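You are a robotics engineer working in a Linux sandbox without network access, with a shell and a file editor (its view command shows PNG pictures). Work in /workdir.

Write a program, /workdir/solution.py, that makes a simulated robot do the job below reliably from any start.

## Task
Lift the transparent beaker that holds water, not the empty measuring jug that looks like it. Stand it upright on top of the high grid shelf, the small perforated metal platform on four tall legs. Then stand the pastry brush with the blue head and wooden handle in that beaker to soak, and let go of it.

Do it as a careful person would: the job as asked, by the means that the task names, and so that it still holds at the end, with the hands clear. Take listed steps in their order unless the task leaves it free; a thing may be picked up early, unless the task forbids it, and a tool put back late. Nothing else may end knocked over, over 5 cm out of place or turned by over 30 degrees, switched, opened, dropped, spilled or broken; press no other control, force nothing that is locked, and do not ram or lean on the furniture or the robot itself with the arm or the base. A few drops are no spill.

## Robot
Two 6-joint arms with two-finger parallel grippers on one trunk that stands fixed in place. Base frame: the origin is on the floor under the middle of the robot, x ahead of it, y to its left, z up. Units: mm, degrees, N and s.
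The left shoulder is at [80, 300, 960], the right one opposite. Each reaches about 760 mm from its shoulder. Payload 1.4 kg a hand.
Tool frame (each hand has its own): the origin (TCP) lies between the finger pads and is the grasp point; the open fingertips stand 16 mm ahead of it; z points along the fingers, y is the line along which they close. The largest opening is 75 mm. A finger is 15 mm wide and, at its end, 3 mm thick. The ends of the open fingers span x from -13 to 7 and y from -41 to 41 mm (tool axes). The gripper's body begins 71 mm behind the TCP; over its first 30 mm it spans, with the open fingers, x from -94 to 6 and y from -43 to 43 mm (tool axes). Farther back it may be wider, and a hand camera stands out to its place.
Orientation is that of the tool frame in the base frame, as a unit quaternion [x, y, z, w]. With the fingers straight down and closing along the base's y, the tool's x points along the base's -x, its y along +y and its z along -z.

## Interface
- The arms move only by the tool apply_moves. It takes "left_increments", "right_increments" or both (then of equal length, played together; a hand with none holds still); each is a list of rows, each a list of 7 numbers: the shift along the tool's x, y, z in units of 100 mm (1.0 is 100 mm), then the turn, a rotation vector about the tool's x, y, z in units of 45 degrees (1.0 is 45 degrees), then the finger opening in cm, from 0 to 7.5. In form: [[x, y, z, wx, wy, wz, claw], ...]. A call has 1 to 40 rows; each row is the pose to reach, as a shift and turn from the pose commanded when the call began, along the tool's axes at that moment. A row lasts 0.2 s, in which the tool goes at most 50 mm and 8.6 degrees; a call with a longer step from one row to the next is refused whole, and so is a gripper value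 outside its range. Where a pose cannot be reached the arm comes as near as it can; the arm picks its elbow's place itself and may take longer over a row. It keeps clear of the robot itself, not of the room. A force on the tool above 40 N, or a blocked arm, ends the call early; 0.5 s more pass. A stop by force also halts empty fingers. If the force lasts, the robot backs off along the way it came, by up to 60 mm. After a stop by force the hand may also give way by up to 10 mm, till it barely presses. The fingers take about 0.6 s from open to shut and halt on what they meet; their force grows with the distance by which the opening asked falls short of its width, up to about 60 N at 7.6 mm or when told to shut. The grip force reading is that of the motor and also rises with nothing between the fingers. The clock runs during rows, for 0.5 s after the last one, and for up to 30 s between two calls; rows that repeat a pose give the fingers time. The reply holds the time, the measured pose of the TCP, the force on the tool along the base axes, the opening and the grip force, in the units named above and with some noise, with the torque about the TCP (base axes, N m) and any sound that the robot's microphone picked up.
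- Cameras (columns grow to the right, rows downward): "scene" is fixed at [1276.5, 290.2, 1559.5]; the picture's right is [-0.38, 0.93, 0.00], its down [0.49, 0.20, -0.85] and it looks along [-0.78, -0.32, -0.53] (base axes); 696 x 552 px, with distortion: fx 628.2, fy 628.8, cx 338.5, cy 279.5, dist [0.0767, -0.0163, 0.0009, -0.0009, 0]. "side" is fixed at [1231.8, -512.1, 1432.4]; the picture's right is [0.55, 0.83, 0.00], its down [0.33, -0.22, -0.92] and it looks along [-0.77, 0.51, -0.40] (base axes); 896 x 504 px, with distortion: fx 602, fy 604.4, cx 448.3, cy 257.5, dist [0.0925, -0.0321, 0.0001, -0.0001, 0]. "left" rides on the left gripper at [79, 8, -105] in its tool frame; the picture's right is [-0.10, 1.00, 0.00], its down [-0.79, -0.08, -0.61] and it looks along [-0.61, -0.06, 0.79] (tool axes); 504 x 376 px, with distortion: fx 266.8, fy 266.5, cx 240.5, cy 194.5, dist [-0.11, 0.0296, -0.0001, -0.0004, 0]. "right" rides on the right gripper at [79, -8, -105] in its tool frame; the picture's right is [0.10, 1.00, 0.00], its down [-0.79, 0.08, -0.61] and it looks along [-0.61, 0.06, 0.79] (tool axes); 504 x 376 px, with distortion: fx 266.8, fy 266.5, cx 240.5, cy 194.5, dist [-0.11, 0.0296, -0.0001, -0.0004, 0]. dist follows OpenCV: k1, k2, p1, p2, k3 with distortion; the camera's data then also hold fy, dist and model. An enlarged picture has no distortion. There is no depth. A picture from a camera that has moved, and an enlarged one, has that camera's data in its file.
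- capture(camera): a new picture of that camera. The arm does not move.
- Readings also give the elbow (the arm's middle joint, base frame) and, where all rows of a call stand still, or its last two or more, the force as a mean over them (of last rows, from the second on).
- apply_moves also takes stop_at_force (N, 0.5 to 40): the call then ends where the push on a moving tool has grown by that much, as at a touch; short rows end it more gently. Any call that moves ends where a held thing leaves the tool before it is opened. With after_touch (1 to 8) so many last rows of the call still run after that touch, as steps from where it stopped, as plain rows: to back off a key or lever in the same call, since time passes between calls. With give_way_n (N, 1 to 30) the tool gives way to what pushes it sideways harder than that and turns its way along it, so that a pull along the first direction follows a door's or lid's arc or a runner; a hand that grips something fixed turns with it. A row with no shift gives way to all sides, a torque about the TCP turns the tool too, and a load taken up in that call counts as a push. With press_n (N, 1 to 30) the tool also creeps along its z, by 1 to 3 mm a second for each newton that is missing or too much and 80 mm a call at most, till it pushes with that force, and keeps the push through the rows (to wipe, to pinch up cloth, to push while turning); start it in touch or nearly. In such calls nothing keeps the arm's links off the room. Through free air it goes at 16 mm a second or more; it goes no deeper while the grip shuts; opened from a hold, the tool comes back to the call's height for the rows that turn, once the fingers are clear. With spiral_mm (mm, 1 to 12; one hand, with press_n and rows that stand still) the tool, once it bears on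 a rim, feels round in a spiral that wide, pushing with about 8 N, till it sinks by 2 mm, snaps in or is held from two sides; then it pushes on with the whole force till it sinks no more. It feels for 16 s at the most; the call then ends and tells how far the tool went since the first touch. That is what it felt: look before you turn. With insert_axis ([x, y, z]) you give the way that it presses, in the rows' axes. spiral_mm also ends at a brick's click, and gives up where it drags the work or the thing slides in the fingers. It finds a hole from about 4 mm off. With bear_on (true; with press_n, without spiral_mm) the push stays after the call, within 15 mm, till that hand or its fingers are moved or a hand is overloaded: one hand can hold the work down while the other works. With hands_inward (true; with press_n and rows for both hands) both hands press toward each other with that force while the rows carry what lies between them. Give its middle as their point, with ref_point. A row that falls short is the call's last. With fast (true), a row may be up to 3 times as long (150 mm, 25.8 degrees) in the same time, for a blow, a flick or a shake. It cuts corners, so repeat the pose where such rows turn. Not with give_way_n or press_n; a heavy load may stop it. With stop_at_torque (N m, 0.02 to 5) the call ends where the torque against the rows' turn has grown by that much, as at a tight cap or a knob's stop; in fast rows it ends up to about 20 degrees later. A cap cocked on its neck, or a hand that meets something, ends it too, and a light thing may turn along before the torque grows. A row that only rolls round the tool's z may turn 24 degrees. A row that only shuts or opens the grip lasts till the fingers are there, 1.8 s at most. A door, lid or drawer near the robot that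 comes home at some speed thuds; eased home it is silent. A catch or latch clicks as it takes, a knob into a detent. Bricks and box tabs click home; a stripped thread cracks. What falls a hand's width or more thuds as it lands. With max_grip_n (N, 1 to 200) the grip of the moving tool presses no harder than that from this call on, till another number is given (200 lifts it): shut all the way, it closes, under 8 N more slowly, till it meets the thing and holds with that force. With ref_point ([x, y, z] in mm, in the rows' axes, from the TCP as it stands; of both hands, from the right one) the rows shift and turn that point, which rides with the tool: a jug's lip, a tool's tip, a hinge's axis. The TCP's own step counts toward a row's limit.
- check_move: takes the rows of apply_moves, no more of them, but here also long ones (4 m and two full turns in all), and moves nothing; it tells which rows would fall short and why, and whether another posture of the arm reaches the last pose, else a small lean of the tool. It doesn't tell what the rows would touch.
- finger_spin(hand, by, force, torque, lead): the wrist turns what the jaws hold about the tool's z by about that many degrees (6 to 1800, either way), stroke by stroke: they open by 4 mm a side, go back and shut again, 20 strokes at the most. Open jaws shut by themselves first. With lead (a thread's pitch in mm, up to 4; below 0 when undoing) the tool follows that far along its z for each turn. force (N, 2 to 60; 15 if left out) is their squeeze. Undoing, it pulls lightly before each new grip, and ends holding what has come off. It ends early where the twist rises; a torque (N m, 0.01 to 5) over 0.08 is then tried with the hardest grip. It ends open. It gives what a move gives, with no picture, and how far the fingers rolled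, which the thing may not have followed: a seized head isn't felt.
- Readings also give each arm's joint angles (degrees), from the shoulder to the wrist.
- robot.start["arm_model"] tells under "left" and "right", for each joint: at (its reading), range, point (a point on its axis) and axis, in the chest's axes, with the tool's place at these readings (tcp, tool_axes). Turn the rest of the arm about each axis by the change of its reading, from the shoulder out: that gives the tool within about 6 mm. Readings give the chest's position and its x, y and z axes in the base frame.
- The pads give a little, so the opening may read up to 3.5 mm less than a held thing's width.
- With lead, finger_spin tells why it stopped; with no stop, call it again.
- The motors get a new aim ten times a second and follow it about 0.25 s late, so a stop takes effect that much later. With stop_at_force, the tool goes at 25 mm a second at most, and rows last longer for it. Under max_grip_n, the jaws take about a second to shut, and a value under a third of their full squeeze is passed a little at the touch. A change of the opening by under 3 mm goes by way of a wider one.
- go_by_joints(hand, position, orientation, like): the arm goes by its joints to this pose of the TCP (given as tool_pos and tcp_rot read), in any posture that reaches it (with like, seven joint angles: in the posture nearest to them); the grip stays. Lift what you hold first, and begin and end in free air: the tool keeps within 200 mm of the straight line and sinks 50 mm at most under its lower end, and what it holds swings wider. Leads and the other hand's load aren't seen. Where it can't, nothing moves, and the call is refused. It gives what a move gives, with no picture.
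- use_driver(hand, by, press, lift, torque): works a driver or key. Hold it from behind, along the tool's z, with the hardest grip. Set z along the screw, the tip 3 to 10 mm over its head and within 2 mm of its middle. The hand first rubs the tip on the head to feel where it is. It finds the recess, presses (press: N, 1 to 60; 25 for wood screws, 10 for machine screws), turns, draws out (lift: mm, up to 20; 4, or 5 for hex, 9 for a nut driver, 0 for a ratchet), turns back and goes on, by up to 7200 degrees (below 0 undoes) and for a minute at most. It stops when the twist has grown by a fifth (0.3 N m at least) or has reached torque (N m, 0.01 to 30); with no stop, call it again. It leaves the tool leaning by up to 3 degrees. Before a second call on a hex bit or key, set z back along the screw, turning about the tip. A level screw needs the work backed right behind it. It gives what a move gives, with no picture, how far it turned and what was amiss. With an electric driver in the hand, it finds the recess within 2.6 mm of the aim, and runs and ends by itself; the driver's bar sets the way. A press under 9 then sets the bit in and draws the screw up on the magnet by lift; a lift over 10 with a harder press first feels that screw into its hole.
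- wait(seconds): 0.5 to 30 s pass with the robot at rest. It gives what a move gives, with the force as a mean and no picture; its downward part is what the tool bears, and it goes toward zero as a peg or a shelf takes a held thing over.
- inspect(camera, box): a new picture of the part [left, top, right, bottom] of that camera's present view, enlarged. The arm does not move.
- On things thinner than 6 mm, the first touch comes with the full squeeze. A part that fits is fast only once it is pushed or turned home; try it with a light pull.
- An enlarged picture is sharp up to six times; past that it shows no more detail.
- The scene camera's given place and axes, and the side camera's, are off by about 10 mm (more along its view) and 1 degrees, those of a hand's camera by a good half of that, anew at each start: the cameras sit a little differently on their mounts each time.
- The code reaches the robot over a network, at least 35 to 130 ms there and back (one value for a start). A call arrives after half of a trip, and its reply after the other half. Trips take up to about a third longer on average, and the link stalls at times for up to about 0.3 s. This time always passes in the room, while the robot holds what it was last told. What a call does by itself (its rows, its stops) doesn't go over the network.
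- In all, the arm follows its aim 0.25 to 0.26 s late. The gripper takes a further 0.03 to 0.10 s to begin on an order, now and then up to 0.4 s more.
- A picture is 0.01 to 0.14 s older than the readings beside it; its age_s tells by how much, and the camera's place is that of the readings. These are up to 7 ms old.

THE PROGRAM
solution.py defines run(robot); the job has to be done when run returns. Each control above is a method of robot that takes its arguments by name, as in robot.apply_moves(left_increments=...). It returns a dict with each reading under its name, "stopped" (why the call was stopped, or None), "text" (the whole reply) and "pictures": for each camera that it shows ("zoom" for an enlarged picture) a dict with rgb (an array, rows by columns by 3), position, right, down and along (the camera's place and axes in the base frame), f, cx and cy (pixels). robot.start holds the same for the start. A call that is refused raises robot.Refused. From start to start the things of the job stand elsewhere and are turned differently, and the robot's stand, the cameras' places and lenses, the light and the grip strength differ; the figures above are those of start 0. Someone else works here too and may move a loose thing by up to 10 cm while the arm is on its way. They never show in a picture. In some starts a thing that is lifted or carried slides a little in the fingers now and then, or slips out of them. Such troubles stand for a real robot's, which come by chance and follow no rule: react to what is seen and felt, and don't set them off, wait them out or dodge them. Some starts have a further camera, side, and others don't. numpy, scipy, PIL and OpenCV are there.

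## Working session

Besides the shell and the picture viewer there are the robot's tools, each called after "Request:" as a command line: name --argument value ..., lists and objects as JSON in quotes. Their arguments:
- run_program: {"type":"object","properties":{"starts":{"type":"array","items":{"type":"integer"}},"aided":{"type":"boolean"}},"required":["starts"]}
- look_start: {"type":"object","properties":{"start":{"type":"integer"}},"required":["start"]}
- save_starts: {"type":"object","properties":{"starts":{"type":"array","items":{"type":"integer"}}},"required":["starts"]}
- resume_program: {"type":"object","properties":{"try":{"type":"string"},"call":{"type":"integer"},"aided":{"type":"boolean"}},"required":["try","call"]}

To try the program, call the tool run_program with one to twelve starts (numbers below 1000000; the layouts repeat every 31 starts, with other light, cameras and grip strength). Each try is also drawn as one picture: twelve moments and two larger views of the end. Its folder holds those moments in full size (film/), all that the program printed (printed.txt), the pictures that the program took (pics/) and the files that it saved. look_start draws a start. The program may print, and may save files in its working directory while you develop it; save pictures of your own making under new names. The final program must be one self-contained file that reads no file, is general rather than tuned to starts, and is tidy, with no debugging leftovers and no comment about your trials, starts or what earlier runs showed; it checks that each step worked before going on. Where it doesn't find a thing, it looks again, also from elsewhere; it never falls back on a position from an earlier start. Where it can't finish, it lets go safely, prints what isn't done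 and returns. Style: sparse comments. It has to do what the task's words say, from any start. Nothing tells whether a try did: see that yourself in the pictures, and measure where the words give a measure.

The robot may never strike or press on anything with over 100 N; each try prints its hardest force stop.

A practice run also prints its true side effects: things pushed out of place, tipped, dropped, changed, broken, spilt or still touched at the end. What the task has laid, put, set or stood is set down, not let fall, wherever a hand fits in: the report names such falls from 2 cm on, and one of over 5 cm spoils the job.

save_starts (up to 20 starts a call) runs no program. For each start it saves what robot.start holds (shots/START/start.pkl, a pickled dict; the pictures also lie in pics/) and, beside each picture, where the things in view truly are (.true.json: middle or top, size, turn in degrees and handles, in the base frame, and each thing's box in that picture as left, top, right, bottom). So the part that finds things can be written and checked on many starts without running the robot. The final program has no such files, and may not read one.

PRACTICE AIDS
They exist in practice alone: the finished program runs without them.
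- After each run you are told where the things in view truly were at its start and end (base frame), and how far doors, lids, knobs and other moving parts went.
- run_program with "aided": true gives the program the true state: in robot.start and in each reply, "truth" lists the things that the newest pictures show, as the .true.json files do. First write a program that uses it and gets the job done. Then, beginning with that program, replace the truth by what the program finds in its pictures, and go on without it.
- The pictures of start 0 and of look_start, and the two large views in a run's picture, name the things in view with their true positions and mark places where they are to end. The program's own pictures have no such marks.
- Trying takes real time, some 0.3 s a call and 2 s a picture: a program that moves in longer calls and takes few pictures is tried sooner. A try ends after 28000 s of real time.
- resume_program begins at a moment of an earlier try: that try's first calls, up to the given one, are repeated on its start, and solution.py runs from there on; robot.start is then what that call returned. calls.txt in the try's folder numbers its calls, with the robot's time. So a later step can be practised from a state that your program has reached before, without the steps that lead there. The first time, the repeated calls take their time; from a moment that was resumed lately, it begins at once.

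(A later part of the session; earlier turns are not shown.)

```bash
cd /workdir && ls && wc -l src/*.py && cat src/a_kin.py src/b_vis.py
```

```text
__pycache__
build.sh
dev.py
fake.py
mont.py
pics
runs
shots
solution.py
src
start0
summ.py
tmp
  156 src/a_kin.py
  190 src/b_vis.py
  124 src/c_body.py
  132 src/d_arm.py
  180 src/f_scene.py
   31 src/h_survey.py
  195 src/k_beaker.py
   53 src/kin.py
   29 src/mv0.py
  135 src/vis0.py
 1225 total
"""Stands the beaker of water on the high grid shelf, then stands the pastry brush in it."""
import copy
from types import SimpleNamespace

import cv2
import numpy as np
from scipy import ndimage
from scipy.optimize import least_squares
from scipy.spatial import cKDTree
from scipy.spatial.distance import cdist
from scipy.spatial.transform import Rotation

UP = np.array([0., 0., 1.])
HANDS = ('left', 'right')


class Trouble(Exception):
    """A step did not work."""


# ---------------------------------------------------------------- geometry

def length(v):
    return np.linalg.norm(v, axis=-1)


def unit(v):
    return np.asarray(v, float) / np.maximum(length(v), 1e-9)[..., None]


def dot(a, b):
    return (a * b).sum(-1)


def apply(R, v):
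    return (R @ np.asarray(v, float)[..., None])[..., 0]


def inverse(R):
    return np.swapaxes(R, -1, -2)


def rotv(v):
    v = np.asarray(v, float)
    return Rotation.from_rotvec(v.reshape(-1, 3)).as_matrix().reshape(v.shape + (3,))


def logm(R):
    return Rotation.from_matrix(R.reshape(-1, 3, 3)).as_rotvec().reshape(R.shape[:-1])


def spin(axis, deg):
    return rotv(np.asarray(axis, float) * np.radians(deg)[..., None])


def angle(a, b):
    return np.degrees(np.arccos(np.clip(dot(unit(a), unit(b)), -1, 1)))


def heading(deg):
    a = np.radians(deg)
    return np.stack([np.cos(a), np.sin(a), 0 * a], -1)


def bearing(v):
    return np.degrees(np.arctan2(v[..., 1], v[..., 0]))


def wrap(value, period=360.):
    return (value + period / 2) % period - period / 2


def combos(*values):
    return [v.ravel().astype(float) for v in np.meshgrid(*values, indexing='ij')]


def tool_rot(yaw, pitch, roll=0.):
    """Fingers point to heading yaw, pitch degrees below level; roll 0 has the camera underneath."""
    yaw, pitch, roll = np.broadcast_arrays(*[np.asarray(v, float) for v in (yaw, pitch, roll)])
    p, r = np.radians(pitch)[..., None], np.radians(roll)[..., None]
    z, y = heading(yaw) * np.cos(p) - UP * np.sin(p), heading(yaw + 90)
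    x = np.cross(y, z) * np.cos(r) + y * np.sin(r)
    return np.stack([x, np.cross(z, x), z], -1)


# ---------------------------------------------------------------- the arms' build

BASE = {'left': np.array([60., 300., 960.]), 'right': np.array([60., -300., 960.])}
UPPER, FORE, BEND, WRIST = 264., 252.2, 13.77, 74.
REACH_OUT = np.array([44., 0., 166.7])
Q_LOW = np.array([-100., -60., 26., -83., -82., -106.])
Q_HIGH = np.array([100., 110., 150., 83., 82., 106.])
LINK_KG = np.array([1.47, .98, .47, .4, .7])


def ik(hand, p, R):
    """Joint angles for a tool pose, and by how much it lies beyond the arm's reach."""
    w = p - R @ REACH_OUT - BASE[hand]
    a = bearing(w)
    e, n, z = heading(a), heading(a + 90), R[..., 2]
    s = (np.arctan2(dot(z, e), z[..., 2]) + np.pi / 2) % (2 * np.pi) - np.pi / 2
    x0 = np.cross(n, e * np.sin(s)[..., None] + UP * np.cos(s)[..., None])
    q5 = np.arcsin(np.clip(dot(z, n), -1, 1))
    q6 = np.arctan2(dot(np.cross(x0, R[..., 0]), z), dot(x0, R[..., 0]))
    r, h = dot(w, e) - 20 - WRIST * np.sin(s), w[..., 2] - WRIST * np.cos(s)
    span = np.hypot(r, h)
    bend = np.arccos(np.clip((span ** 2 - UPPER ** 2 - FORE ** 2) / (2 * UPPER * FORE), -1, 1))
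    q2 = np.arctan2(r, h) - np.arctan2(FORE * np.sin(bend), UPPER + FORE * np.cos(bend))
    q3 = bend + np.radians(BEND)
    return np.degrees(np.stack([np.radians(a), q2, q3, s - q2 - q3, q5, q6], -1)), span - UPPER - FORE


def chain(hand, q):
    q = np.asarray(q, float)
    e, n, t = heading(q[..., 0]), heading(q[..., 0] + 90), np.radians(q)[..., None]

    def way(a):
        return e * np.sin(a) + UP * np.cos(a)

    shoulder = BASE[hand] + 20 * e
    elbow = shoulder + UPPER * way(t[..., 1, :])
    knuckle = elbow + FORE * way(t[..., 1, :] + t[..., 2, :] - np.radians(BEND))
    d = way(t[..., 1, :] + t[..., 2, :] + t[..., 3, :])
    z, x0 = d * np.cos(t[..., 4, :]) + n * np.sin(t[..., 4, :]), np.cross(n, d)
    x = x0 * np.cos(t[..., 5, :]) + np.cross(z, x0) * np.sin(t[..., 5, :])
    R = np.stack([x, np.cross(z, x), z], -1)
    wrist = knuckle + WRIST * d
    return dict(shoulder=shoulder, elbow=elbow, knuckle=knuckle, wrist=wrist, n=n, x0=x0, R=R,
                p=wrist + R @ REACH_OUT)


def fk(hand, q):
    c = chain(hand, q)
    return c['p'], c['R']


def slack(q):
    """Degrees left to the nearest joint limit."""
    return np.minimum(q - Q_LOW, Q_HIGH - q).min(-1)


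def torques(hand, q, kg=0., at=(0., 0., 0.), links=LINK_KG):
    """What the arm's weight and a load at a point of the tool frame put on the joints, in N m."""
    c = chain(hand, q)
    R, wrist = c['R'], c['wrist']
    weights = [(c['shoulder'] + c['elbow']) / 2, (c['elbow'] + c['knuckle']) / 2,
               (c['knuckle'] + wrist) / 2 - 20 * c['x0'], wrist + 10 * R[..., 2], wrist + R @ [3., 0., 80.],
               c['p'] + R @ np.asarray(at, float)]
    masses = np.r_[links, kg]
    joints = [(c['shoulder'], c['n']), (c['elbow'], c['n']), (c['knuckle'], c['n']), (wrist, -c['x0']),
              (wrist, R[..., 2])]
    out = [0 * wrist[..., 0]]
    for j, (origin, axis) in enumerate(joints):
        lever = sum(m * (w - origin) for m, w in zip(masses[j:], weights[j:]))
        out.append(.00981 * (lever[..., 0] * axis[..., 1] - lever[..., 1] * axis[..., 0]))
    return np.stack(out, -1)

# ---------------------------------------------------------------- pictures

PITCH, SHELF_HOLES, SHELF_HALF = 12.7, 12, 76.
SHELF_RISE, PLATE_THICK = 168., 13.


class View:
    """A picture with its camera: R holds right, down and along as columns."""

    def __init__(self, pic):
        self.rgb = np.ascontiguousarray(pic['rgb'])
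        self.p = np.array(pic['position'], float)
        u, _, vt = np.linalg.svd(np.column_stack([pic['right'], pic['down'], pic['along']]))
        self.R = u @ vt
        self.f = np.array([pic['f'], pic.get('fy', pic['f'])], float)
        self.c = np.array([pic['cx'], pic['cy']], float)
        self.dist = np.array(pic.get('dist', np.zeros(5)), float)
        self.size = np.array(self.rgb.shape[1::-1])
        self.gray = cv2.cvtColor(self.rgb, cv2.COLOR_RGB2GRAY).astype(np.float32)

    def pixel(self, d):
        z = np.maximum(d[..., 2], 1e-3)
        x, y = np.clip(d[..., 0] / z, -3, 3), np.clip(d[..., 1] / z, -3, 3)
        k1, k2, p1, p2, _ = self.dist
        r = np.minimum(x * x + y * y, 2.)
        g = 1 + k1 * r + k2 * r * r
        return np.stack([x * g + 2 * p1 * x * y + p2 * (r + 2 * x * x),
                         y * g + p1 * (r + 2 * y * y) + 2 * p2 * x * y], -1) * self.f + self.c

    def project(self, P):
        return self.pixel((np.asarray(P, float) - self.p) @ self.R)

    def normal(self, uv):
        n = (np.asarray(uv, float).reshape(-1, 1, 2) - self.c) / self.f
        return cv2.undistortPointsIter(n, np.eye(3), self.dist, None, None, (3, 20, 1e-6)).reshape(-1, 2)

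    def rays(self, uv):
        n = self.normal(uv)
        return unit(np.c_[n, np.ones(len(n))] @ self.R.T)

    def on_level(self, uv, z):
        d = self.rays(uv)
        return self.p + d * ((z - self.p[2]) / np.minimum(d[:, 2:], -1e-3))

    def holds(self, uv, margin=0):
        return ((uv >= margin) & (uv <= self.size - 1 - margin)).all(-1)


def sample(img, uv):
    flat = np.ascontiguousarray(uv.reshape(-1, 2), np.float32)
    flat = np.resize(flat, (-(-len(flat) // 4096), 4096, 2))
    out = cv2.remap(img, flat, None, cv2.INTER_LINEAR, borderMode=cv2.BORDER_REPLICATE)
    return out.reshape((-1,) + img.shape[2:])[:uv.size // 2].reshape(uv.shape[:-1] + img.shape[2:])


def peak(profile, offsets):
    """Place and height of each row's maximum, between the samples."""
    k = np.clip(profile.argmax(1), 1, len(offsets) - 2)
    a, b, c = (profile[np.arange(len(k)), k + i] for i in (-1, 0, 1))
    shift = np.clip((a - c) / np.minimum(2 * (a - 2 * b + c), -1e-9), -1, 1)
    return offsets[k] + shift * (offsets[1] - offsets[0]), b


def find_holes(view, size, dark):
    img = cv2.GaussianBlur(cv2.resize(view.rgb, None, fx=2, fy=2, interpolation=cv2.INTER_CUBIC), (0, 0), 1)
    if dark:
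        img = cv2.cvtColor(img, cv2.COLOR_RGB2GRAY)
        kernel = cv2.getStructuringElement(cv2.MORPH_ELLIPSE, (size, size))
        ground = cv2.morphologyEx(img, cv2.MORPH_CLOSE, kernel).astype(np.float32)
        d = (ground - img) / (ground + 10) / 2
    else:
        ground = cv2.medianBlur(img, size).astype(np.float32)
        d = length(img - ground) / (length(ground) + 20)
    top = cv2.dilate(d, np.ones((size // 2 | 1, size // 2 | 1)))
    _, _, st, mid = cv2.connectedComponentsWithStats(((d > .06) & (d > .5 * top)).astype(np.uint8))
    ok = (st[:, 4] >= size * size / 60) & (st[:, 4] < size * size) & (st[:, 4] > .3 * st[:, 2] * st[:, 3])
    return (mid[ok] + .5) / 2 - .5


class Grid:
    """A level patch of perforation: its axes and one point of it in the camera's frame."""

    def __init__(self, view, cells, seen, flat):
        A = np.linalg.lstsq(np.c_[cells, np.ones(len(cells))], flat, rcond=None)[0]
        quarter = np.round(np.arctan2(A[0, 1] - A[1, 0], A[0, 0] + A[1, 1]) / (np.pi / 2))
        cells = np.round(cells @ spin(UP, 90 * quarter)[:2, :2].T).astype(int)
        cells -= cells.min(0)
        n = SHELF_HOLES
        count = np.zeros(cells.max(0) + 2 * n + 1)
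        count[tuple((cells + n).T)] = 1
        count = ndimage.uniform_filter(count, n, mode='constant') * n * n
        second, best = np.sort(count.ravel())[-2:]
        self.whole = best > 100 and best - second > 3.5 and best > .88 * len(cells)
        if self.whole:
            cells = cells - (np.array(np.unravel_index(count.argmax(), count.shape)) - n - .5)
            keep = np.abs(cells).max(1) < n / 2
            cells, seen, flat = cells[keep], seen[keep], flat[keep]
        else:
            cells = cells - np.round(cells.mean(0))
        self.points = X = np.c_[cells * PITCH, np.zeros(len(cells))]
        height = PITCH / np.sqrt(abs(np.linalg.det(A[:2])))

        def misfit(v):
            d = (X + v[3:]) @ (rotv(v[:3]) @ view.R)
            return ((d[:, :2] / d[:, 2:] - seen) * view.f).ravel()

        fit = least_squares(misfit, np.r_[0, 0, 0, (flat * height - X[:, :2]).mean(0), -height],
                            loss='cauchy', f_scale=.3, x_scale=[.01] * 3 + [3] * 3)
        self.axes = (rotv(fit.x[:3]) @ view.R).T
        self.spot = self.axes @ fit.x[3:]
        self.rms = np.sqrt(np.mean(fit.fun ** 2))
        self.doubt = np.degrees(np.sqrt(np.diag(np.linalg.pinv(fit.jac.T @ fit.jac))[:3])) * self.rms


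def find_grids(view, size=17, dark=True, least=45):
    uv = find_holes(view, size, dark)
    if len(uv) >= least:
        uv = uv[view.rays(uv)[:, 2] < -.12]
    if len(uv) < least:
        return []
    d, seen = view.rays(uv), view.normal(uv)
    flat = d[:, :2] / -d[:, 2:]
    tree, used, grids = cKDTree(flat), np.zeros(len(uv), bool), []
    seed = np.array([(i, j) for i in (-1, 0, 1) for j in (-1, 0, 1)], float)
    near = tree.query(flat, 7)[1]
    for i in np.argsort(d[:, 2]):
        if used[i]:
            continue
        steps = flat[near[i, 1:]] - flat[i]
        a, across = steps[0], steps[0, ::-1] * [-1, 1]
        b = steps[np.argmin(length(steps - across))]
        miss, members = tree.query(flat[i] + seed @ np.array([a, b]))
        if length(b - across) > .6 * length(a) or miss.max() > .22 * length(a) or used[members].any():
            continue
        cells = seed
        for _ in range(14):
            H = cv2.findHomography(seen[members], cells)[0]
            if H is None:
                break
            exact = cv2.perspectiveTransform(seen[None], H)[0]
            whole = np.round(exact)
            fits = (length(exact - whole) < .14) & ~used
            fits[fits] = cKDTree(cells).query(whole[fits], p=np.inf)[0] <= 2
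            grew = fits.sum() > len(members)
            if fits.sum() >= 9:
                cells, members = whole[fits], np.flatnonzero(fits)
            if not grew:
                break
        inner = cKDTree(cells).query_ball_point(cells, 1.5, return_length=True) >= 4
        cells, members = cells[inner], members[inner]
        if len(members) >= least:
            used[members] = True
            grids.append(Grid(view, cells, seen[members], flat[members]))
    return grids


# Outline of the fully open left gripper in its tool frame; the right one is its mirror image.
FINGER_OUT = np.array([[6, 41.3, 10], [6, 42.7, 2], [6, 44.2, -6], [6, 46.2, -14], [6, 49.5, -22],
                       [6, 52.9, -30], [6, 56.3, -38]])
FINGER_IN = np.array([[-10, 38.3, 13], [-16, 38.7, 8], [-22, 38.9, 2], [-28, 39.4, -4], [-34, 39.9, -10],
                      [-42, 40.5, -19]])


def fit_mount(view, hand):
    """How far a hand's camera, placed in the tool frame, sits off, from where it sees the open fingers."""
    def both(one, slide):
        return np.r_[one, one * [1, -1, 1], slide] * [1, 1 if hand == 'left' else -1, 1]

    P = both(np.r_[FINGER_OUT, FINGER_IN, [[6, 39.5, 15.6]]], [[6, y, -63.8] for y in (24, 18, 12)])
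    out = both(np.r_[[[0, 1, 0]] * 7, [[0, -1, 0]] * 6, [[.79, 0, .61]]], [[0, 0, 1]] * 3)
    along = unit(both(np.r_[np.gradient(FINGER_OUT, axis=0), np.gradient(FINGER_IN, axis=0), [[0, 1, 0]]],
                      [[0, 1, 0]] * 3))
    warm = np.sqrt(np.maximum(view.rgb.astype(np.float32) @ np.float32([.6, .6, -.7]), 1))
    uv = view.project(P)
    n = unit(view.project(P + .1 * along) - uv)[:, ::-1] * [1, -1]
    n *= np.sign(dot(n, view.project(P + .1 * out) - uv))[:, None]
    shifts = np.mgrid[-13:13.1:1, -13:13.1:1, -27:27.1:2].reshape(3, -1).T @ view.R.T
    uv, soft = view.project(P - shifts[:, None]), cv2.GaussianBlur(warm, (0, 0), 1.2)
    x = shifts[np.tanh((sample(soft, uv + 2 * n) - sample(soft, uv - 2 * n)) / 1.5).sum(1).argmax()]
    soft = cv2.GaussianBlur(warm, (0, 0), .8)
    for reach in (5, 4, 3):
        t, uv = np.arange(-reach, reach + .1, .5), view.project(P - x)
        line = uv[:, None] + n[:, None] * t[:, None]
        d, height = peak(sample(soft, line + .7 * n[:, None]) - sample(soft, line - .7 * n[:, None]), t)
        fit = least_squares(lambda x: (dot(view.project(P - x) - uv, n) - d) * (height > .15), x,
                            loss='cauchy', f_scale=reach / 4)
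        x = fit.x
    return x, np.mean((np.abs(fit.fun) < 1.5) & (height > .15))
```

```bash
cd /workdir && cat src/c_body.py src/d_arm.py
```

```text
# ---------------------------------------------------------------- clearances

# Balls (x, y, z, radius) in the tool frame; a finger's y counts from its pad.
FINGER_BALLS = np.array([[2, 2, 12, 4], [-9, 2, 12, 4], [1, 3, -2, 5], [-20, 3, -2, 5], [0, 6, -20, 7],
                         [-19, 6, -22, 8], [-38, 5, -21, 6], [-3, 11, -42, 11], [-30, 11, -44, 12],
                         [-58, 9, -43, 10], [-6, 15, -66, 15], [-34, 15, -66, 15], [-60, 12, -62, 12],
                         [-84, 12, -60, 12]], float)
PALM_BALLS = np.array([[-8, 30, -80, 16], [-8, -30, -80, 16], [-8, 0, -80, 16], [-80, 30, -80, 16],
                       [-80, -30, -80, 16], [-44, 32, -80, 16], [-44, -32, -80, 16], [-85, 0, -95, 21],
                       [-44, 0, -100, 32], [-44, 0, -135, 32], [-44, 0, -167, 34], [5, 3, -118, 10],
                       [30, 3, -117, 10], [55, 3, -116, 10], [87, 7, -115, 21]], float)
FINGERS = 2 * len(FINGER_BALLS)
TOOL_BALLS = FINGERS + len(PALM_BALLS)
ARM_BALLS = TOOL_BALLS + 10


def tool_balls(hand, opening):
    finger = FINGER_BALLS + [0, opening / 2, 0, 0]
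    return np.r_[finger, finger * [1, -1, 1, 1], PALM_BALLS * [1, 1 if hand == 'left' else -1, 1, 1]]


def balls(hand, q, opening, held=None):
    """Centres and radii of balls that fill the fingers, the palm, the arm and what it holds, in this order."""
    c, tool = chain(hand, q), tool_balls(hand, opening)
    rest = [(c['wrist'] - 68 * c['x0'], 42), ((c['wrist'] + c['knuckle']) / 2 - 25 * c['x0'], 40), (c['knuckle'], 47)]
    back = c['elbow'] - c['knuckle']
    hump = 55 * np.cross(c['n'], unit(back))
    rest += [(c['knuckle'] + t * (back + hump), 40) for t in (.2, .38, .56, .74)]
    rest += [(c['elbow'] + .3 * hump, 72)] + [(c['elbow'] + t * (c['shoulder'] - c['elbow']), 45) for t in (.3, .55)]
    load = np.c_[held.at(held.BALLS[:, :3]), held.BALLS[:, 3]] if held else np.zeros((0, 4))
    p, turn = c['p'][..., None, :], inverse(c['R'])
    centres = [p + tool[:, :3] @ turn, np.stack([centre for centre, _ in rest], -2), p + load[:, :3] @ turn]
    return np.concatenate(centres, -2), np.r_[tool[:, 3], [r for _, r in rest], load[:, 3]]


def from_box(P, low, high):
    d = np.maximum(np.asarray(low) - P, P - np.asarray(high))
    return length(np.maximum(d, 0)) + np.minimum(d.max(-1), 0)


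def from_post(P, foot, radius, top):
    side, above = length(P[..., :2] - foot[:2]) - radius, P[..., 2] - top
    return np.hypot(np.maximum(side, 0), np.maximum(above, 0)) + np.minimum(np.maximum(side, above), 0)



def from_rod(P, a, b, radius):
    a, way = np.asarray(a, float), np.subtract(b, a)
    return length(P - a - np.clip(dot(P - a, way) / dot(way, way), 0, 1)[..., None] * way) - radius


def ring(radius, height, turns):
    return heading(turns) * radius + UP * height


class Thing:
    """A rigid thing with its own frame."""

    def __init__(self, p, R):
        self.p, self.R = np.array(p, float), np.array(R, float)

    def at(self, local):
        return self.p + np.asarray(local, float) @ self.R.T

    def away(self, P):
        return self.distance((P - self.p) @ self.R)

    def carried(self, p, R):
        return type(self)(p + R @ self.p, R @ self.R)

    def seen_from(self, p, R):
        return type(self)((self.p - p) @ R, R.T @ self.R)


class Beaker(Thing):
    """Origin in the middle of the foot, z up, x towards the spout."""
    HEIGHT, FOOT, RIM, HANDLE, ROD = 110., 43., 55., 86.5, 8.5
    KG, MIDDLE = .35, (-5., 0., 35.)
    BALLS = np.r_[np.c_[ring(33, 11, np.arange(0, 360, 30)), np.full(12, 11)],
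                  np.c_[ring(43, 96, np.arange(0, 360, 30)), np.full(12, 14)],
                  [[0, 0, 55, 49], [62, 0, 101, 10], [-86.5, 0, 27, 9], [-86.5, 0, 60, 9], [-86.5, 0, 99, 11]]]

    @classmethod
    def wall(cls, height):
        return cls.FOOT + (cls.RIM - cls.FOOT) * np.clip(height / cls.HEIGHT, 0, 1)

    @classmethod
    def from_wall(cls, P):
        over = np.maximum(P[..., 2] - cls.HEIGHT + 2, 0)
        return np.hypot(length(P[..., :2]) - cls.wall(P[..., 2]), over) - 2

    @classmethod
    def from_bridge(cls, P):
        return np.minimum(from_box(P, [-98, -10.5, 104], [-55, 10.5, 109]), from_rod(P, [-55, 0, 94], [-74, 0, 104], 5))

    @classmethod
    def from_spout(cls, P):
        return from_rod(P, [44, 0, 92], [62, 0, 102], 10)

    @classmethod
    def from_handle(cls, P):
        return from_rod(P, [-cls.HANDLE, 0, 24], [-cls.HANDLE, 0, 100], cls.ROD)

    @classmethod
    def distance(cls, P):
        return np.min([cls.from_wall(P), cls.from_bridge(P), cls.from_spout(P), cls.from_handle(P)], 0)


class Brush(Thing):
    """Origin at the bristles' tip, x along the handle, z out of the flat side."""
    LONG, HEAD, WIDE, THICK = 206., 58., 35., 11.
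    KG, MIDDLE = .03, (80., 0., 0.)
    BALLS = np.array([[x, y, 0, 6] for x in (6, 29, 52) for y in (-12, 12)]
                     + [[x, 0, 0, 7] for x in range(70, 200, 16)], float)

    @classmethod
    def width(cls, x):
        return np.interp(x, [58, 85, 120, 160, 195], [25, 20, 16, 16, 17.5])

    @classmethod
    def distance(cls, P):
        return np.minimum(from_box(P, [0, -17.5, -5.5], [cls.HEAD, 17.5, 5.5]),
                          from_box(P, [cls.HEAD, -10, -4.5], [cls.LONG, 10, 4.5]))


# ---------------------------------------------------------------- one arm

# What the readings leave out: joint offsets, base shift, base tilt, camera shift, camera turn, joint softness.
USUAL = np.array([.15, -.3, .3, 0, 0, 0, 1.3, -1.6, -2, 0, -.9, 0, 0, 1, -.1, -.3, 0, .85, .9, .7, 1.35])
SPREAD = np.array([.45, .5, .4, 3.3, 2, 2.8, 2.5, 3.2, 1.6, .3, .5, .8, .5, .7, .45, .3, .4, .25, .25, .25, .5])
REST = np.array([0., 26.6, 93.2, 60., 0., 0.])
SAG = np.array([0., .06, .06, .35, .35, .35])  # degrees per N m that the readings do not show
GIVE = np.array([0., .66, .66, 3.8, 3.8, 3.8])  # degrees per N m of load that they do show
DRAG = np.array([.22, .68, .38, .38, .28, .28])  # degrees by which friction holds a joint back
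NO_LOAD = (0., (0., 0., 0.))


class Arm:
    """Moves one arm. Poses and angles are the true ones, unless they are called read."""

    def __init__(self, robot, hand):
        self.robot, self.hand, self.errors = robot, hand, USUAL.copy()
        self.claw, self.held, self.trim, self.known = 75., None, np.zeros(6), False
        self.take(robot.start)
        self.aim = self.want = self.read
        self.way = np.zeros(6)
        p, R = fk(hand, self.read)
        self.lens = View(robot.start['pictures'][hand])
        self.lens.p, self.lens.R = (self.lens.p - p) @ R, R.T @ self.lens.R
        self.lens.p = self.lens.p + fit_mount(self.lens, hand)[0]

    def take(self, reply):
        R = Rotation.from_quat(reply[self.hand + '_tcp_rot']).as_matrix()
        self.read = ik(self.hand, np.array(reply[self.hand + '_tool_pos'], float), R)[0]
        self.opening, self.force = reply[self.hand + '_opening'], np.array(reply[self.hand + '_force'], float)
        self.stopped = reply.get('stopped')

    def load(self):
        return (self.held.KG, self.held.at(self.held.MIDDLE)) if self.held else NO_LOAD

    def stand(self, x):
        slip = fk(self.hand, REST + np.r_[0, 0, 0, x[3:6]])[0] - fk(self.hand, REST)[0]
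        return BASE[self.hand] + x[6:9] - slip, rotv(np.radians([x[9], x[10], 0]))

    def bend(self, q, x, load):
        return x[:6] + SAG * torques(self.hand, q, *load) * np.r_[1, x[17:21], 1]

    def true(self, read, x, load):
        p, R = fk(self.hand, read + self.bend(read, x, load))
        origin, tilt = self.stand(x)
        return origin + (p - BASE[self.hand]) @ tilt.T, tilt @ R

    def camera(self, p, R, x):
        return p + R @ (self.lens.p + x[11:14]), R @ rotv(np.radians(x[14:17])) @ self.lens.R

    def as_read(self, p, R):
        origin, tilt = self.stand(self.errors)
        q = ik(self.hand, BASE[self.hand] + (p - origin) @ tilt, tilt.T @ R)[0]
        return q - self.bend(q, self.errors, self.load())

    def pose(self):
        return self.true(self.read, self.errors, self.load())

    def joints(self):
        return ik(self.hand, *self.pose())[0]

    def solve(self, p, R):
        """Joint angles for a pose, and the degrees that they keep from the limits."""
        q = ik(self.hand, p, R)[0]
        return q, np.minimum(slack(q), slack(self.as_read(p, R)))

    def send(self, aims, **options):
        (p0, R0), (p, R) = fk(self.hand, self.aim), fk(self.hand, aims)
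        rows = np.c_[(p - p0) @ R0 / 100, logm(R0.T @ R) / (np.pi / 4), np.full(len(aims), self.claw / 10)]
        self.take(self.robot.apply_moves(**{self.hand + '_increments': rows.tolist()}, **options))
        self.aim = aims[-1]
        if self.stopped:
            self.aim = self.want = self.read
            self.trim, self.way = np.zeros(6), np.zeros(6)
            raise Trouble(f'the {self.hand} arm was stopped: {self.stopped}')

    def lead(self, read):
        """How far ahead of a posture the motors must aim to hold it."""
        return self.trim + DRAG * self.way - GIVE * torques(self.hand, read, *self.load(), 0 * LINK_KG)

    def play(self, reads):
        aims, extra = [], self.aim - self.want - self.lead(self.want)
        for k, read in enumerate(reads):
            self.way = np.clip(self.way + np.clip((read - self.want) / .08, -1, 1), -1, 1)
            self.want = read
            aims.append(read + self.lead(read) + extra * max(0, 1 - (k + 1) / min(6, len(reads) - 2)))
        self.send(np.array(aims))

    def follow(self, p, R, speed=1.):
        """Goes smoothly through closely spaced poses, the first of which is about the present one."""
        read = self.as_read(p, R)
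        read += (self.want - read[0]) * np.linspace(1, 0, len(read))[:, None]
        lag = np.abs(np.diff(ik(self.hand, p, R)[0] - read, axis=0)).max(1)
        p, R = fk(self.hand, read)
        times = np.max([np.abs(np.diff(read, axis=0)).max(1) / 20, length(np.diff(p, axis=0)) / 100, lag / 3,
                        np.degrees(length(logm(inverse(R[:-1]) @ R[1:]))) / 17], 0) / speed + 1e-4
        clock = np.r_[0, np.cumsum(times)]
        parts = int(clock[-1] / 4.7) + 1
        for k in range(parts):
            u = np.linspace(0, 1, int(7.5 * clock[-1] / parts) + 3)[1:]
            u = np.r_[u, [1] * (3 if k == parts - 1 else 0)]
            when = (k + u * u * (3 - 2 * u)) * clock[-1] / parts
            self.play(np.stack([np.interp(when, clock, joint) for joint in read.T], 1))

    def line(self, p, R, speed=.5):
        self.follow(*between(*self.pose(), p, R), speed)

    def settle(self, p, R, within=1.):
        """Takes out the error at which the soft joints come to rest."""
        for _ in range(5):
            now, turned = self.pose()
            if length(now - p) < within and np.degrees(length(logm(turned.T @ R))) < .6 * within:
                break
            self.want = self.as_read(p, R)
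            short = self.want - self.read
            self.way = np.clip(self.way + short / .15, -1, 1)
            self.trim = np.clip(self.trim + .8 * short, -3, 3)
            self.play(np.array([self.want] * 5))

    def grip(self, opening, force=200.):
        self.claw = opening
        self.send(np.array([self.aim] * 7), max_grip_n=force)

    def rest(self, seconds=.5):
        self.take(self.robot.wait(seconds=seconds))


def between(p0, R0, p1, R1, count=30):
    t = np.linspace(0, 1, count)[:, None]
    return p0 + t * (p1 - p0), R0 @ rotv(t * logm(R0.T @ R1))
```

```bash
cd /workdir && cat src/f_scene.py src/h_survey.py
```

```text
# ---------------------------------------------------------------- the room, as far as it has been seen

class Scene:
    def __init__(self, robot):
        self.robot, self.rng = robot, np.random.default_rng(0)
        self.arms = [Arm(robot, hand) for hand in HANDS]
        self.views = []
        self.shelf = self.plate = self.beaker = self.brush = None
        self.unseen = PLATE_THICK + Beaker.HEIGHT  # how tall the things are whose places aren't known

    def other(self, arm):
        return self.arms[arm is self.arms[0]]

    def table(self):
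        return self.shelf.p[2] - SHELF_RISE - PLATE_THICK

    def look(self, arm):
        arm.rest(1.5 if arm.read[2] < 50 else .5)
        view = View(self.robot.capture(camera=arm.hand)['pictures'][arm.hand])
        view.arm, view.read, view.load, view.opening = arm, arm.read, arm.load(), arm.opening
        view.grids = [grid for grid in find_grids(view) if grid.rms < .35]
        self.views.append(view)
        self.place_views()
        if view.grids:
            self.calibrate()
        return view

    def place_views(self):
        for view in self.views:
            arm = view.arm
            view.p, view.R = arm.camera(*arm.true(view.read, arm.errors, view.load), arm.errors)

    def calibrate(self):
        """Fits the shelf's place and both arms' errors to all the perforation seen so far."""
        seen = [(view, grid, view.p + view.R @ grid.spot) for view in self.views for grid in view.grids]
        if self.shelf is None:
            lowest = min(spot[2] for _, _, spot in seen)
            tops = [Thing(spot, spin(UP, bearing(view.R @ grid.axes[:, 0]))) for view, grid, spot in seen
                    if grid.whole and abs(spot[2] - lowest - SHELF_RISE) < 40]
            if not tops:
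                return
            self.shelf = tops[0]
        marks = {arm: [] for arm in self.arms}
        for view, grid, spot in seen:
            drop = SHELF_RISE * (spot[2] < self.shelf.p[2] - SHELF_RISE / 2)
            if abs(spot[2] + drop - self.shelf.p[2]) < 70 and not view.load[0]:
                centred = grid.whole and length((spot - self.shelf.p)[:2]) < 90
                weight = 1 / np.r_[np.hypot(.12, 3 * grid.doubt), 1, 1, 1] * [1, 1, 1, centred, centred, 1]
                marks[view.arm].append((view.read, grid.spot, grid.axes, drop * UP,
                                        weight * np.interp(view.read[2], [28, 45], [.25, 1])))
                view.arm.known |= centred
        marks = {arm: [np.array(column) for column in zip(*rows)] for arm, rows in marks.items() if rows}
        n = len(USUAL)
        start = np.r_[self.arms[0].errors, self.arms[1].errors, self.shelf.p, bearing(self.shelf.R[:, 0])]
        usual, spread = np.r_[USUAL, USUAL, start[-4:]], np.r_[SPREAD, SPREAD, 100, 100, 100, 30]

        def misfit(x):
            out = []
            for arm, (read, spots, axes, drops, weights) in marks.items():
                errors = x[n * self.arms.index(arm):][:n]
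                p, R = arm.camera(*arm.true(read, errors, NO_LOAD), errors)
                axes = R @ axes
                out.append(weights * np.c_[np.degrees(axes[:, :2, 2]), wrap(bearing(axes[..., 0]) - x[-1], 90),
                                           p + apply(R, spots) + drops - x[-4:-1]])
            return np.r_[np.concatenate(out).ravel(), (x - usual) / spread]

        x = least_squares(misfit, start, x_scale=spread, loss='soft_l1', f_scale=2.5, ftol=1e-4, max_nfev=30).x
        self.arms[0].errors, self.arms[1].errors = x[:n], x[n:2 * n]
        self.shelf = Thing(x[-4:-1], spin(UP, x[-1]))
        self.place_views()
        holes = np.concatenate([view.p + (grid.spot + grid.points @ grid.axes.T) @ view.R.T for view, grid, _ in seen])
        holes = (holes - self.shelf.p) @ self.shelf.R
        holes = holes[(np.abs(holes[:, 2] + SHELF_RISE) < 8) & (np.abs(holes[:, :2]).max(1) > SHELF_HALF + 15)]
        if len(holes):
            self.plate = np.r_[holes.min(0)[:2] - 8, -999], np.r_[holes.max(0)[:2] + 8, -SHELF_RISE]

    def from_fixtures(self, P):
        if self.shelf is None:
            return from_box(P, [470, -2000, 0], [2000, 2000, 1080])
        local = (P - self.shelf.p) @ self.shelf.R
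        d = np.minimum(from_box(local, [-SHELF_HALF, -SHELF_HALF, -999], [SHELF_HALF, SHELF_HALF, 0]),
                       P[..., 2] - self.table())
        return d if self.plate is None else np.minimum(d, from_box(local, *self.plate))

    def from_things(self, P, but=None):
        d = P[..., 2] - (self.table() + self.unseen if self.shelf else 0)
        for thing in (self.beaker, self.brush):
            if thing is not None and thing is not but:
                d = np.minimum(d, thing.away(P))
        return d

    def from_arm(self, P, arm):
        centres, radii = balls(arm.hand, arm.joints(), arm.opening, arm.held)
        return (cdist(P.reshape(-1, 3), centres) - radii).min(1).reshape(P.shape[:-1])

    def gaps(self, arm, q, opening, held=None, but=None, alone=False):
        """The clearance of each ball of the arm and of what it holds."""
        P, radii = balls(arm.hand, q, opening, held)
        d = np.minimum(self.from_fixtures(P), self.from_things(P, but))
        d[..., :TOOL_BALLS] = np.minimum(d[..., :TOOL_BALLS], P[..., :TOOL_BALLS, 0] - 170)
        return (d if alone else np.minimum(d, self.from_arm(P, self.other(arm)))) - radii

    def route(self, start, goal, spread, gaps, margins):
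        """Waypoints from start to goal that keep their distance, or gain it quickly near the ends."""
        ends = np.array([start, goal])
        at_ends, t = gaps(ends), np.linspace(0, 1, 28)[:, None]

        def clear(a, b, margin):
            path = a[..., None, :] + t * (b - a)[..., None, :]
            ramp = at_ends - 2 + .5 * margin * length((path[..., None, :] - ends) / spread)
            return (gaps(path) >= np.minimum(margin, ramp.min(-1))).all(-1)

        for margin in margins:
            if clear(start, goal, margin):
                return ends
            vias = start + self.rng.random((900, 1)) * (goal - start)
            vias += self.rng.normal(size=vias.shape) * spread * self.rng.random((900, 1))
            vias = vias[gaps(vias) > margin]
            vias = vias[np.argsort(length((vias - start) / spread) + length((vias - goal) / spread))][:240]
            firsts, lasts = [], []
            for batch in np.array_split(vias, len(vias) // 30 + 1) if len(vias) else []:
                out, home = clear(start, batch, margin), clear(batch, goal, margin)
                if (out & home).any():
                    return np.array([start, batch[out & home][0], goal])
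                firsts += list(batch[out])
                lasts += list(batch[home])
            for first in firsts[:12] if lasts else []:
                linked = np.flatnonzero(clear(first, np.array(lasts[:20]), margin))
                if len(linked):
                    return np.array([start, first, lasts[linked[0]], goal])
        return None

    def travel(self, arm, goal, speed=1.):
        def gaps(q):
            return np.minimum(self.gaps(arm, q, arm.opening, arm.held).min(-1), 50 + 20 * slack(q))

        way = self.route(arm.joints(), goal, np.array([25., 30, 30, 35, 35, 45]), gaps, (45, 25, 10))
        if way is None:
            raise Trouble(f'no free way for the {arm.hand} arm')
        arm.trim = np.zeros(6)
        for a, b in zip(way, way[1:]):
            arm.follow(*fk(arm.hand, np.linspace(a, b, 60)), speed)

    def view_from(self, arm, targets, far=(190, 340), steep=(30, 85), earlier=()):
        """Looks at the targets with shut fingers, from a place and posture unlike those of earlier views."""
        middle = targets.mean(0)
        q = self.rng.uniform([-40, -20, 45, -70, -70, -100], [40, 70, 125, 72, 70, 100], (80000, 6))
        q[:, 0] += bearing(middle - BASE[arm.hand])
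        p, R = fk(arm.hand, q)
        eye = p + R @ arm.lens.p
        span, rise = length(eye - middle), 90 - angle(eye - middle, UP)
        ok = (span > far[0]) & (span < far[1]) & (rise > steep[0]) & (rise < steep[1])
        q, p, R, eye = q[ok], p[ok], R[ok], eye[ok]
        uv = arm.lens.pixel((targets - eye[:, None]) @ (R @ arm.lens.R))
        shown = (arm.lens.holds(uv, 14) & (uv[..., 1] < 160 + 1.1 * np.abs(uv[..., 0] - 245))).mean(1)
        ok = (shown > .6) & (arm.solve(p, R)[1] > 3)
        q, eye, shown = q[ok], eye[ok], shown[ok]
        if not len(q):
            return None
        lines = targets + (eye[:, None] - targets) * np.linspace(.15, .9, 8)[:, None, None, None]
        blocked = self.from_arm(lines, self.other(arm)) < 8
        if self.shelf is not None:
            blocked |= self.from_fixtures(lines) < 0
        score = 8 * (shown - blocked.any(0).mean(-1)) - length(eye - middle) / 200 - length(q - arm.joints()) / 200
        if earlier:
            score += np.minimum(np.min([angle(eye - middle, view.p - middle) for view in earlier], 0), 50) / 30
            score += np.minimum(np.min([length(q - view.read) for view in earlier], 0), 90) / 80
        score[self.gaps(arm, q, 0., arm.held).min(-1) < (28 if arm.known else 40)] = -np.inf
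        for k in np.argsort(-score)[:4]:
            if score[k] > -np.inf:
                if arm.claw and not arm.held:
                    arm.grip(0.)
                try:
                    self.travel(arm, q[k])
                    return self.look(arm)
                except Trouble as trouble:
                    print(trouble)
        return None


# ---------------------------------------------------------------- looking around

def patch(half, height=0.):
    x, y = combos([-1, 0, 1], [-1, 0, 1])
    return np.c_[half * x, half * y, np.full(9, height)]


def find_shelf(scene):
    left, right = scene.arms
    for arm, y in [(right, -200), (right, -200), (right, -80), (left, 80), (right, -360), (left, 240)] * 2:
        scene.view_from(arm, patch(110) + [600, y, 1020], far=(260, 380), earlier=scene.views)
        if scene.shelf is not None:
            return
    raise Trouble('the grid shelf was not found')


def learn_arm(scene, arm):
    """Looks at the shelf from several postures, which shows how the arm's readings err."""
    for _ in range(8):
        own = [view for view in scene.views if view.arm is arm]
        if sum(any(grid.whole for grid in view.grids) for view in own) >= 3:
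            return
        scene.view_from(arm, scene.shelf.at(patch(70)), far=(190, 400), steep=(27, 85), earlier=own)
    if not arm.known:
        raise Trouble(f'the {arm.hand} camera did not see the shelf')


def park(scene, arm):
    scene.travel(arm, np.array([0., -5, 80, 70, 0, 0]))
```

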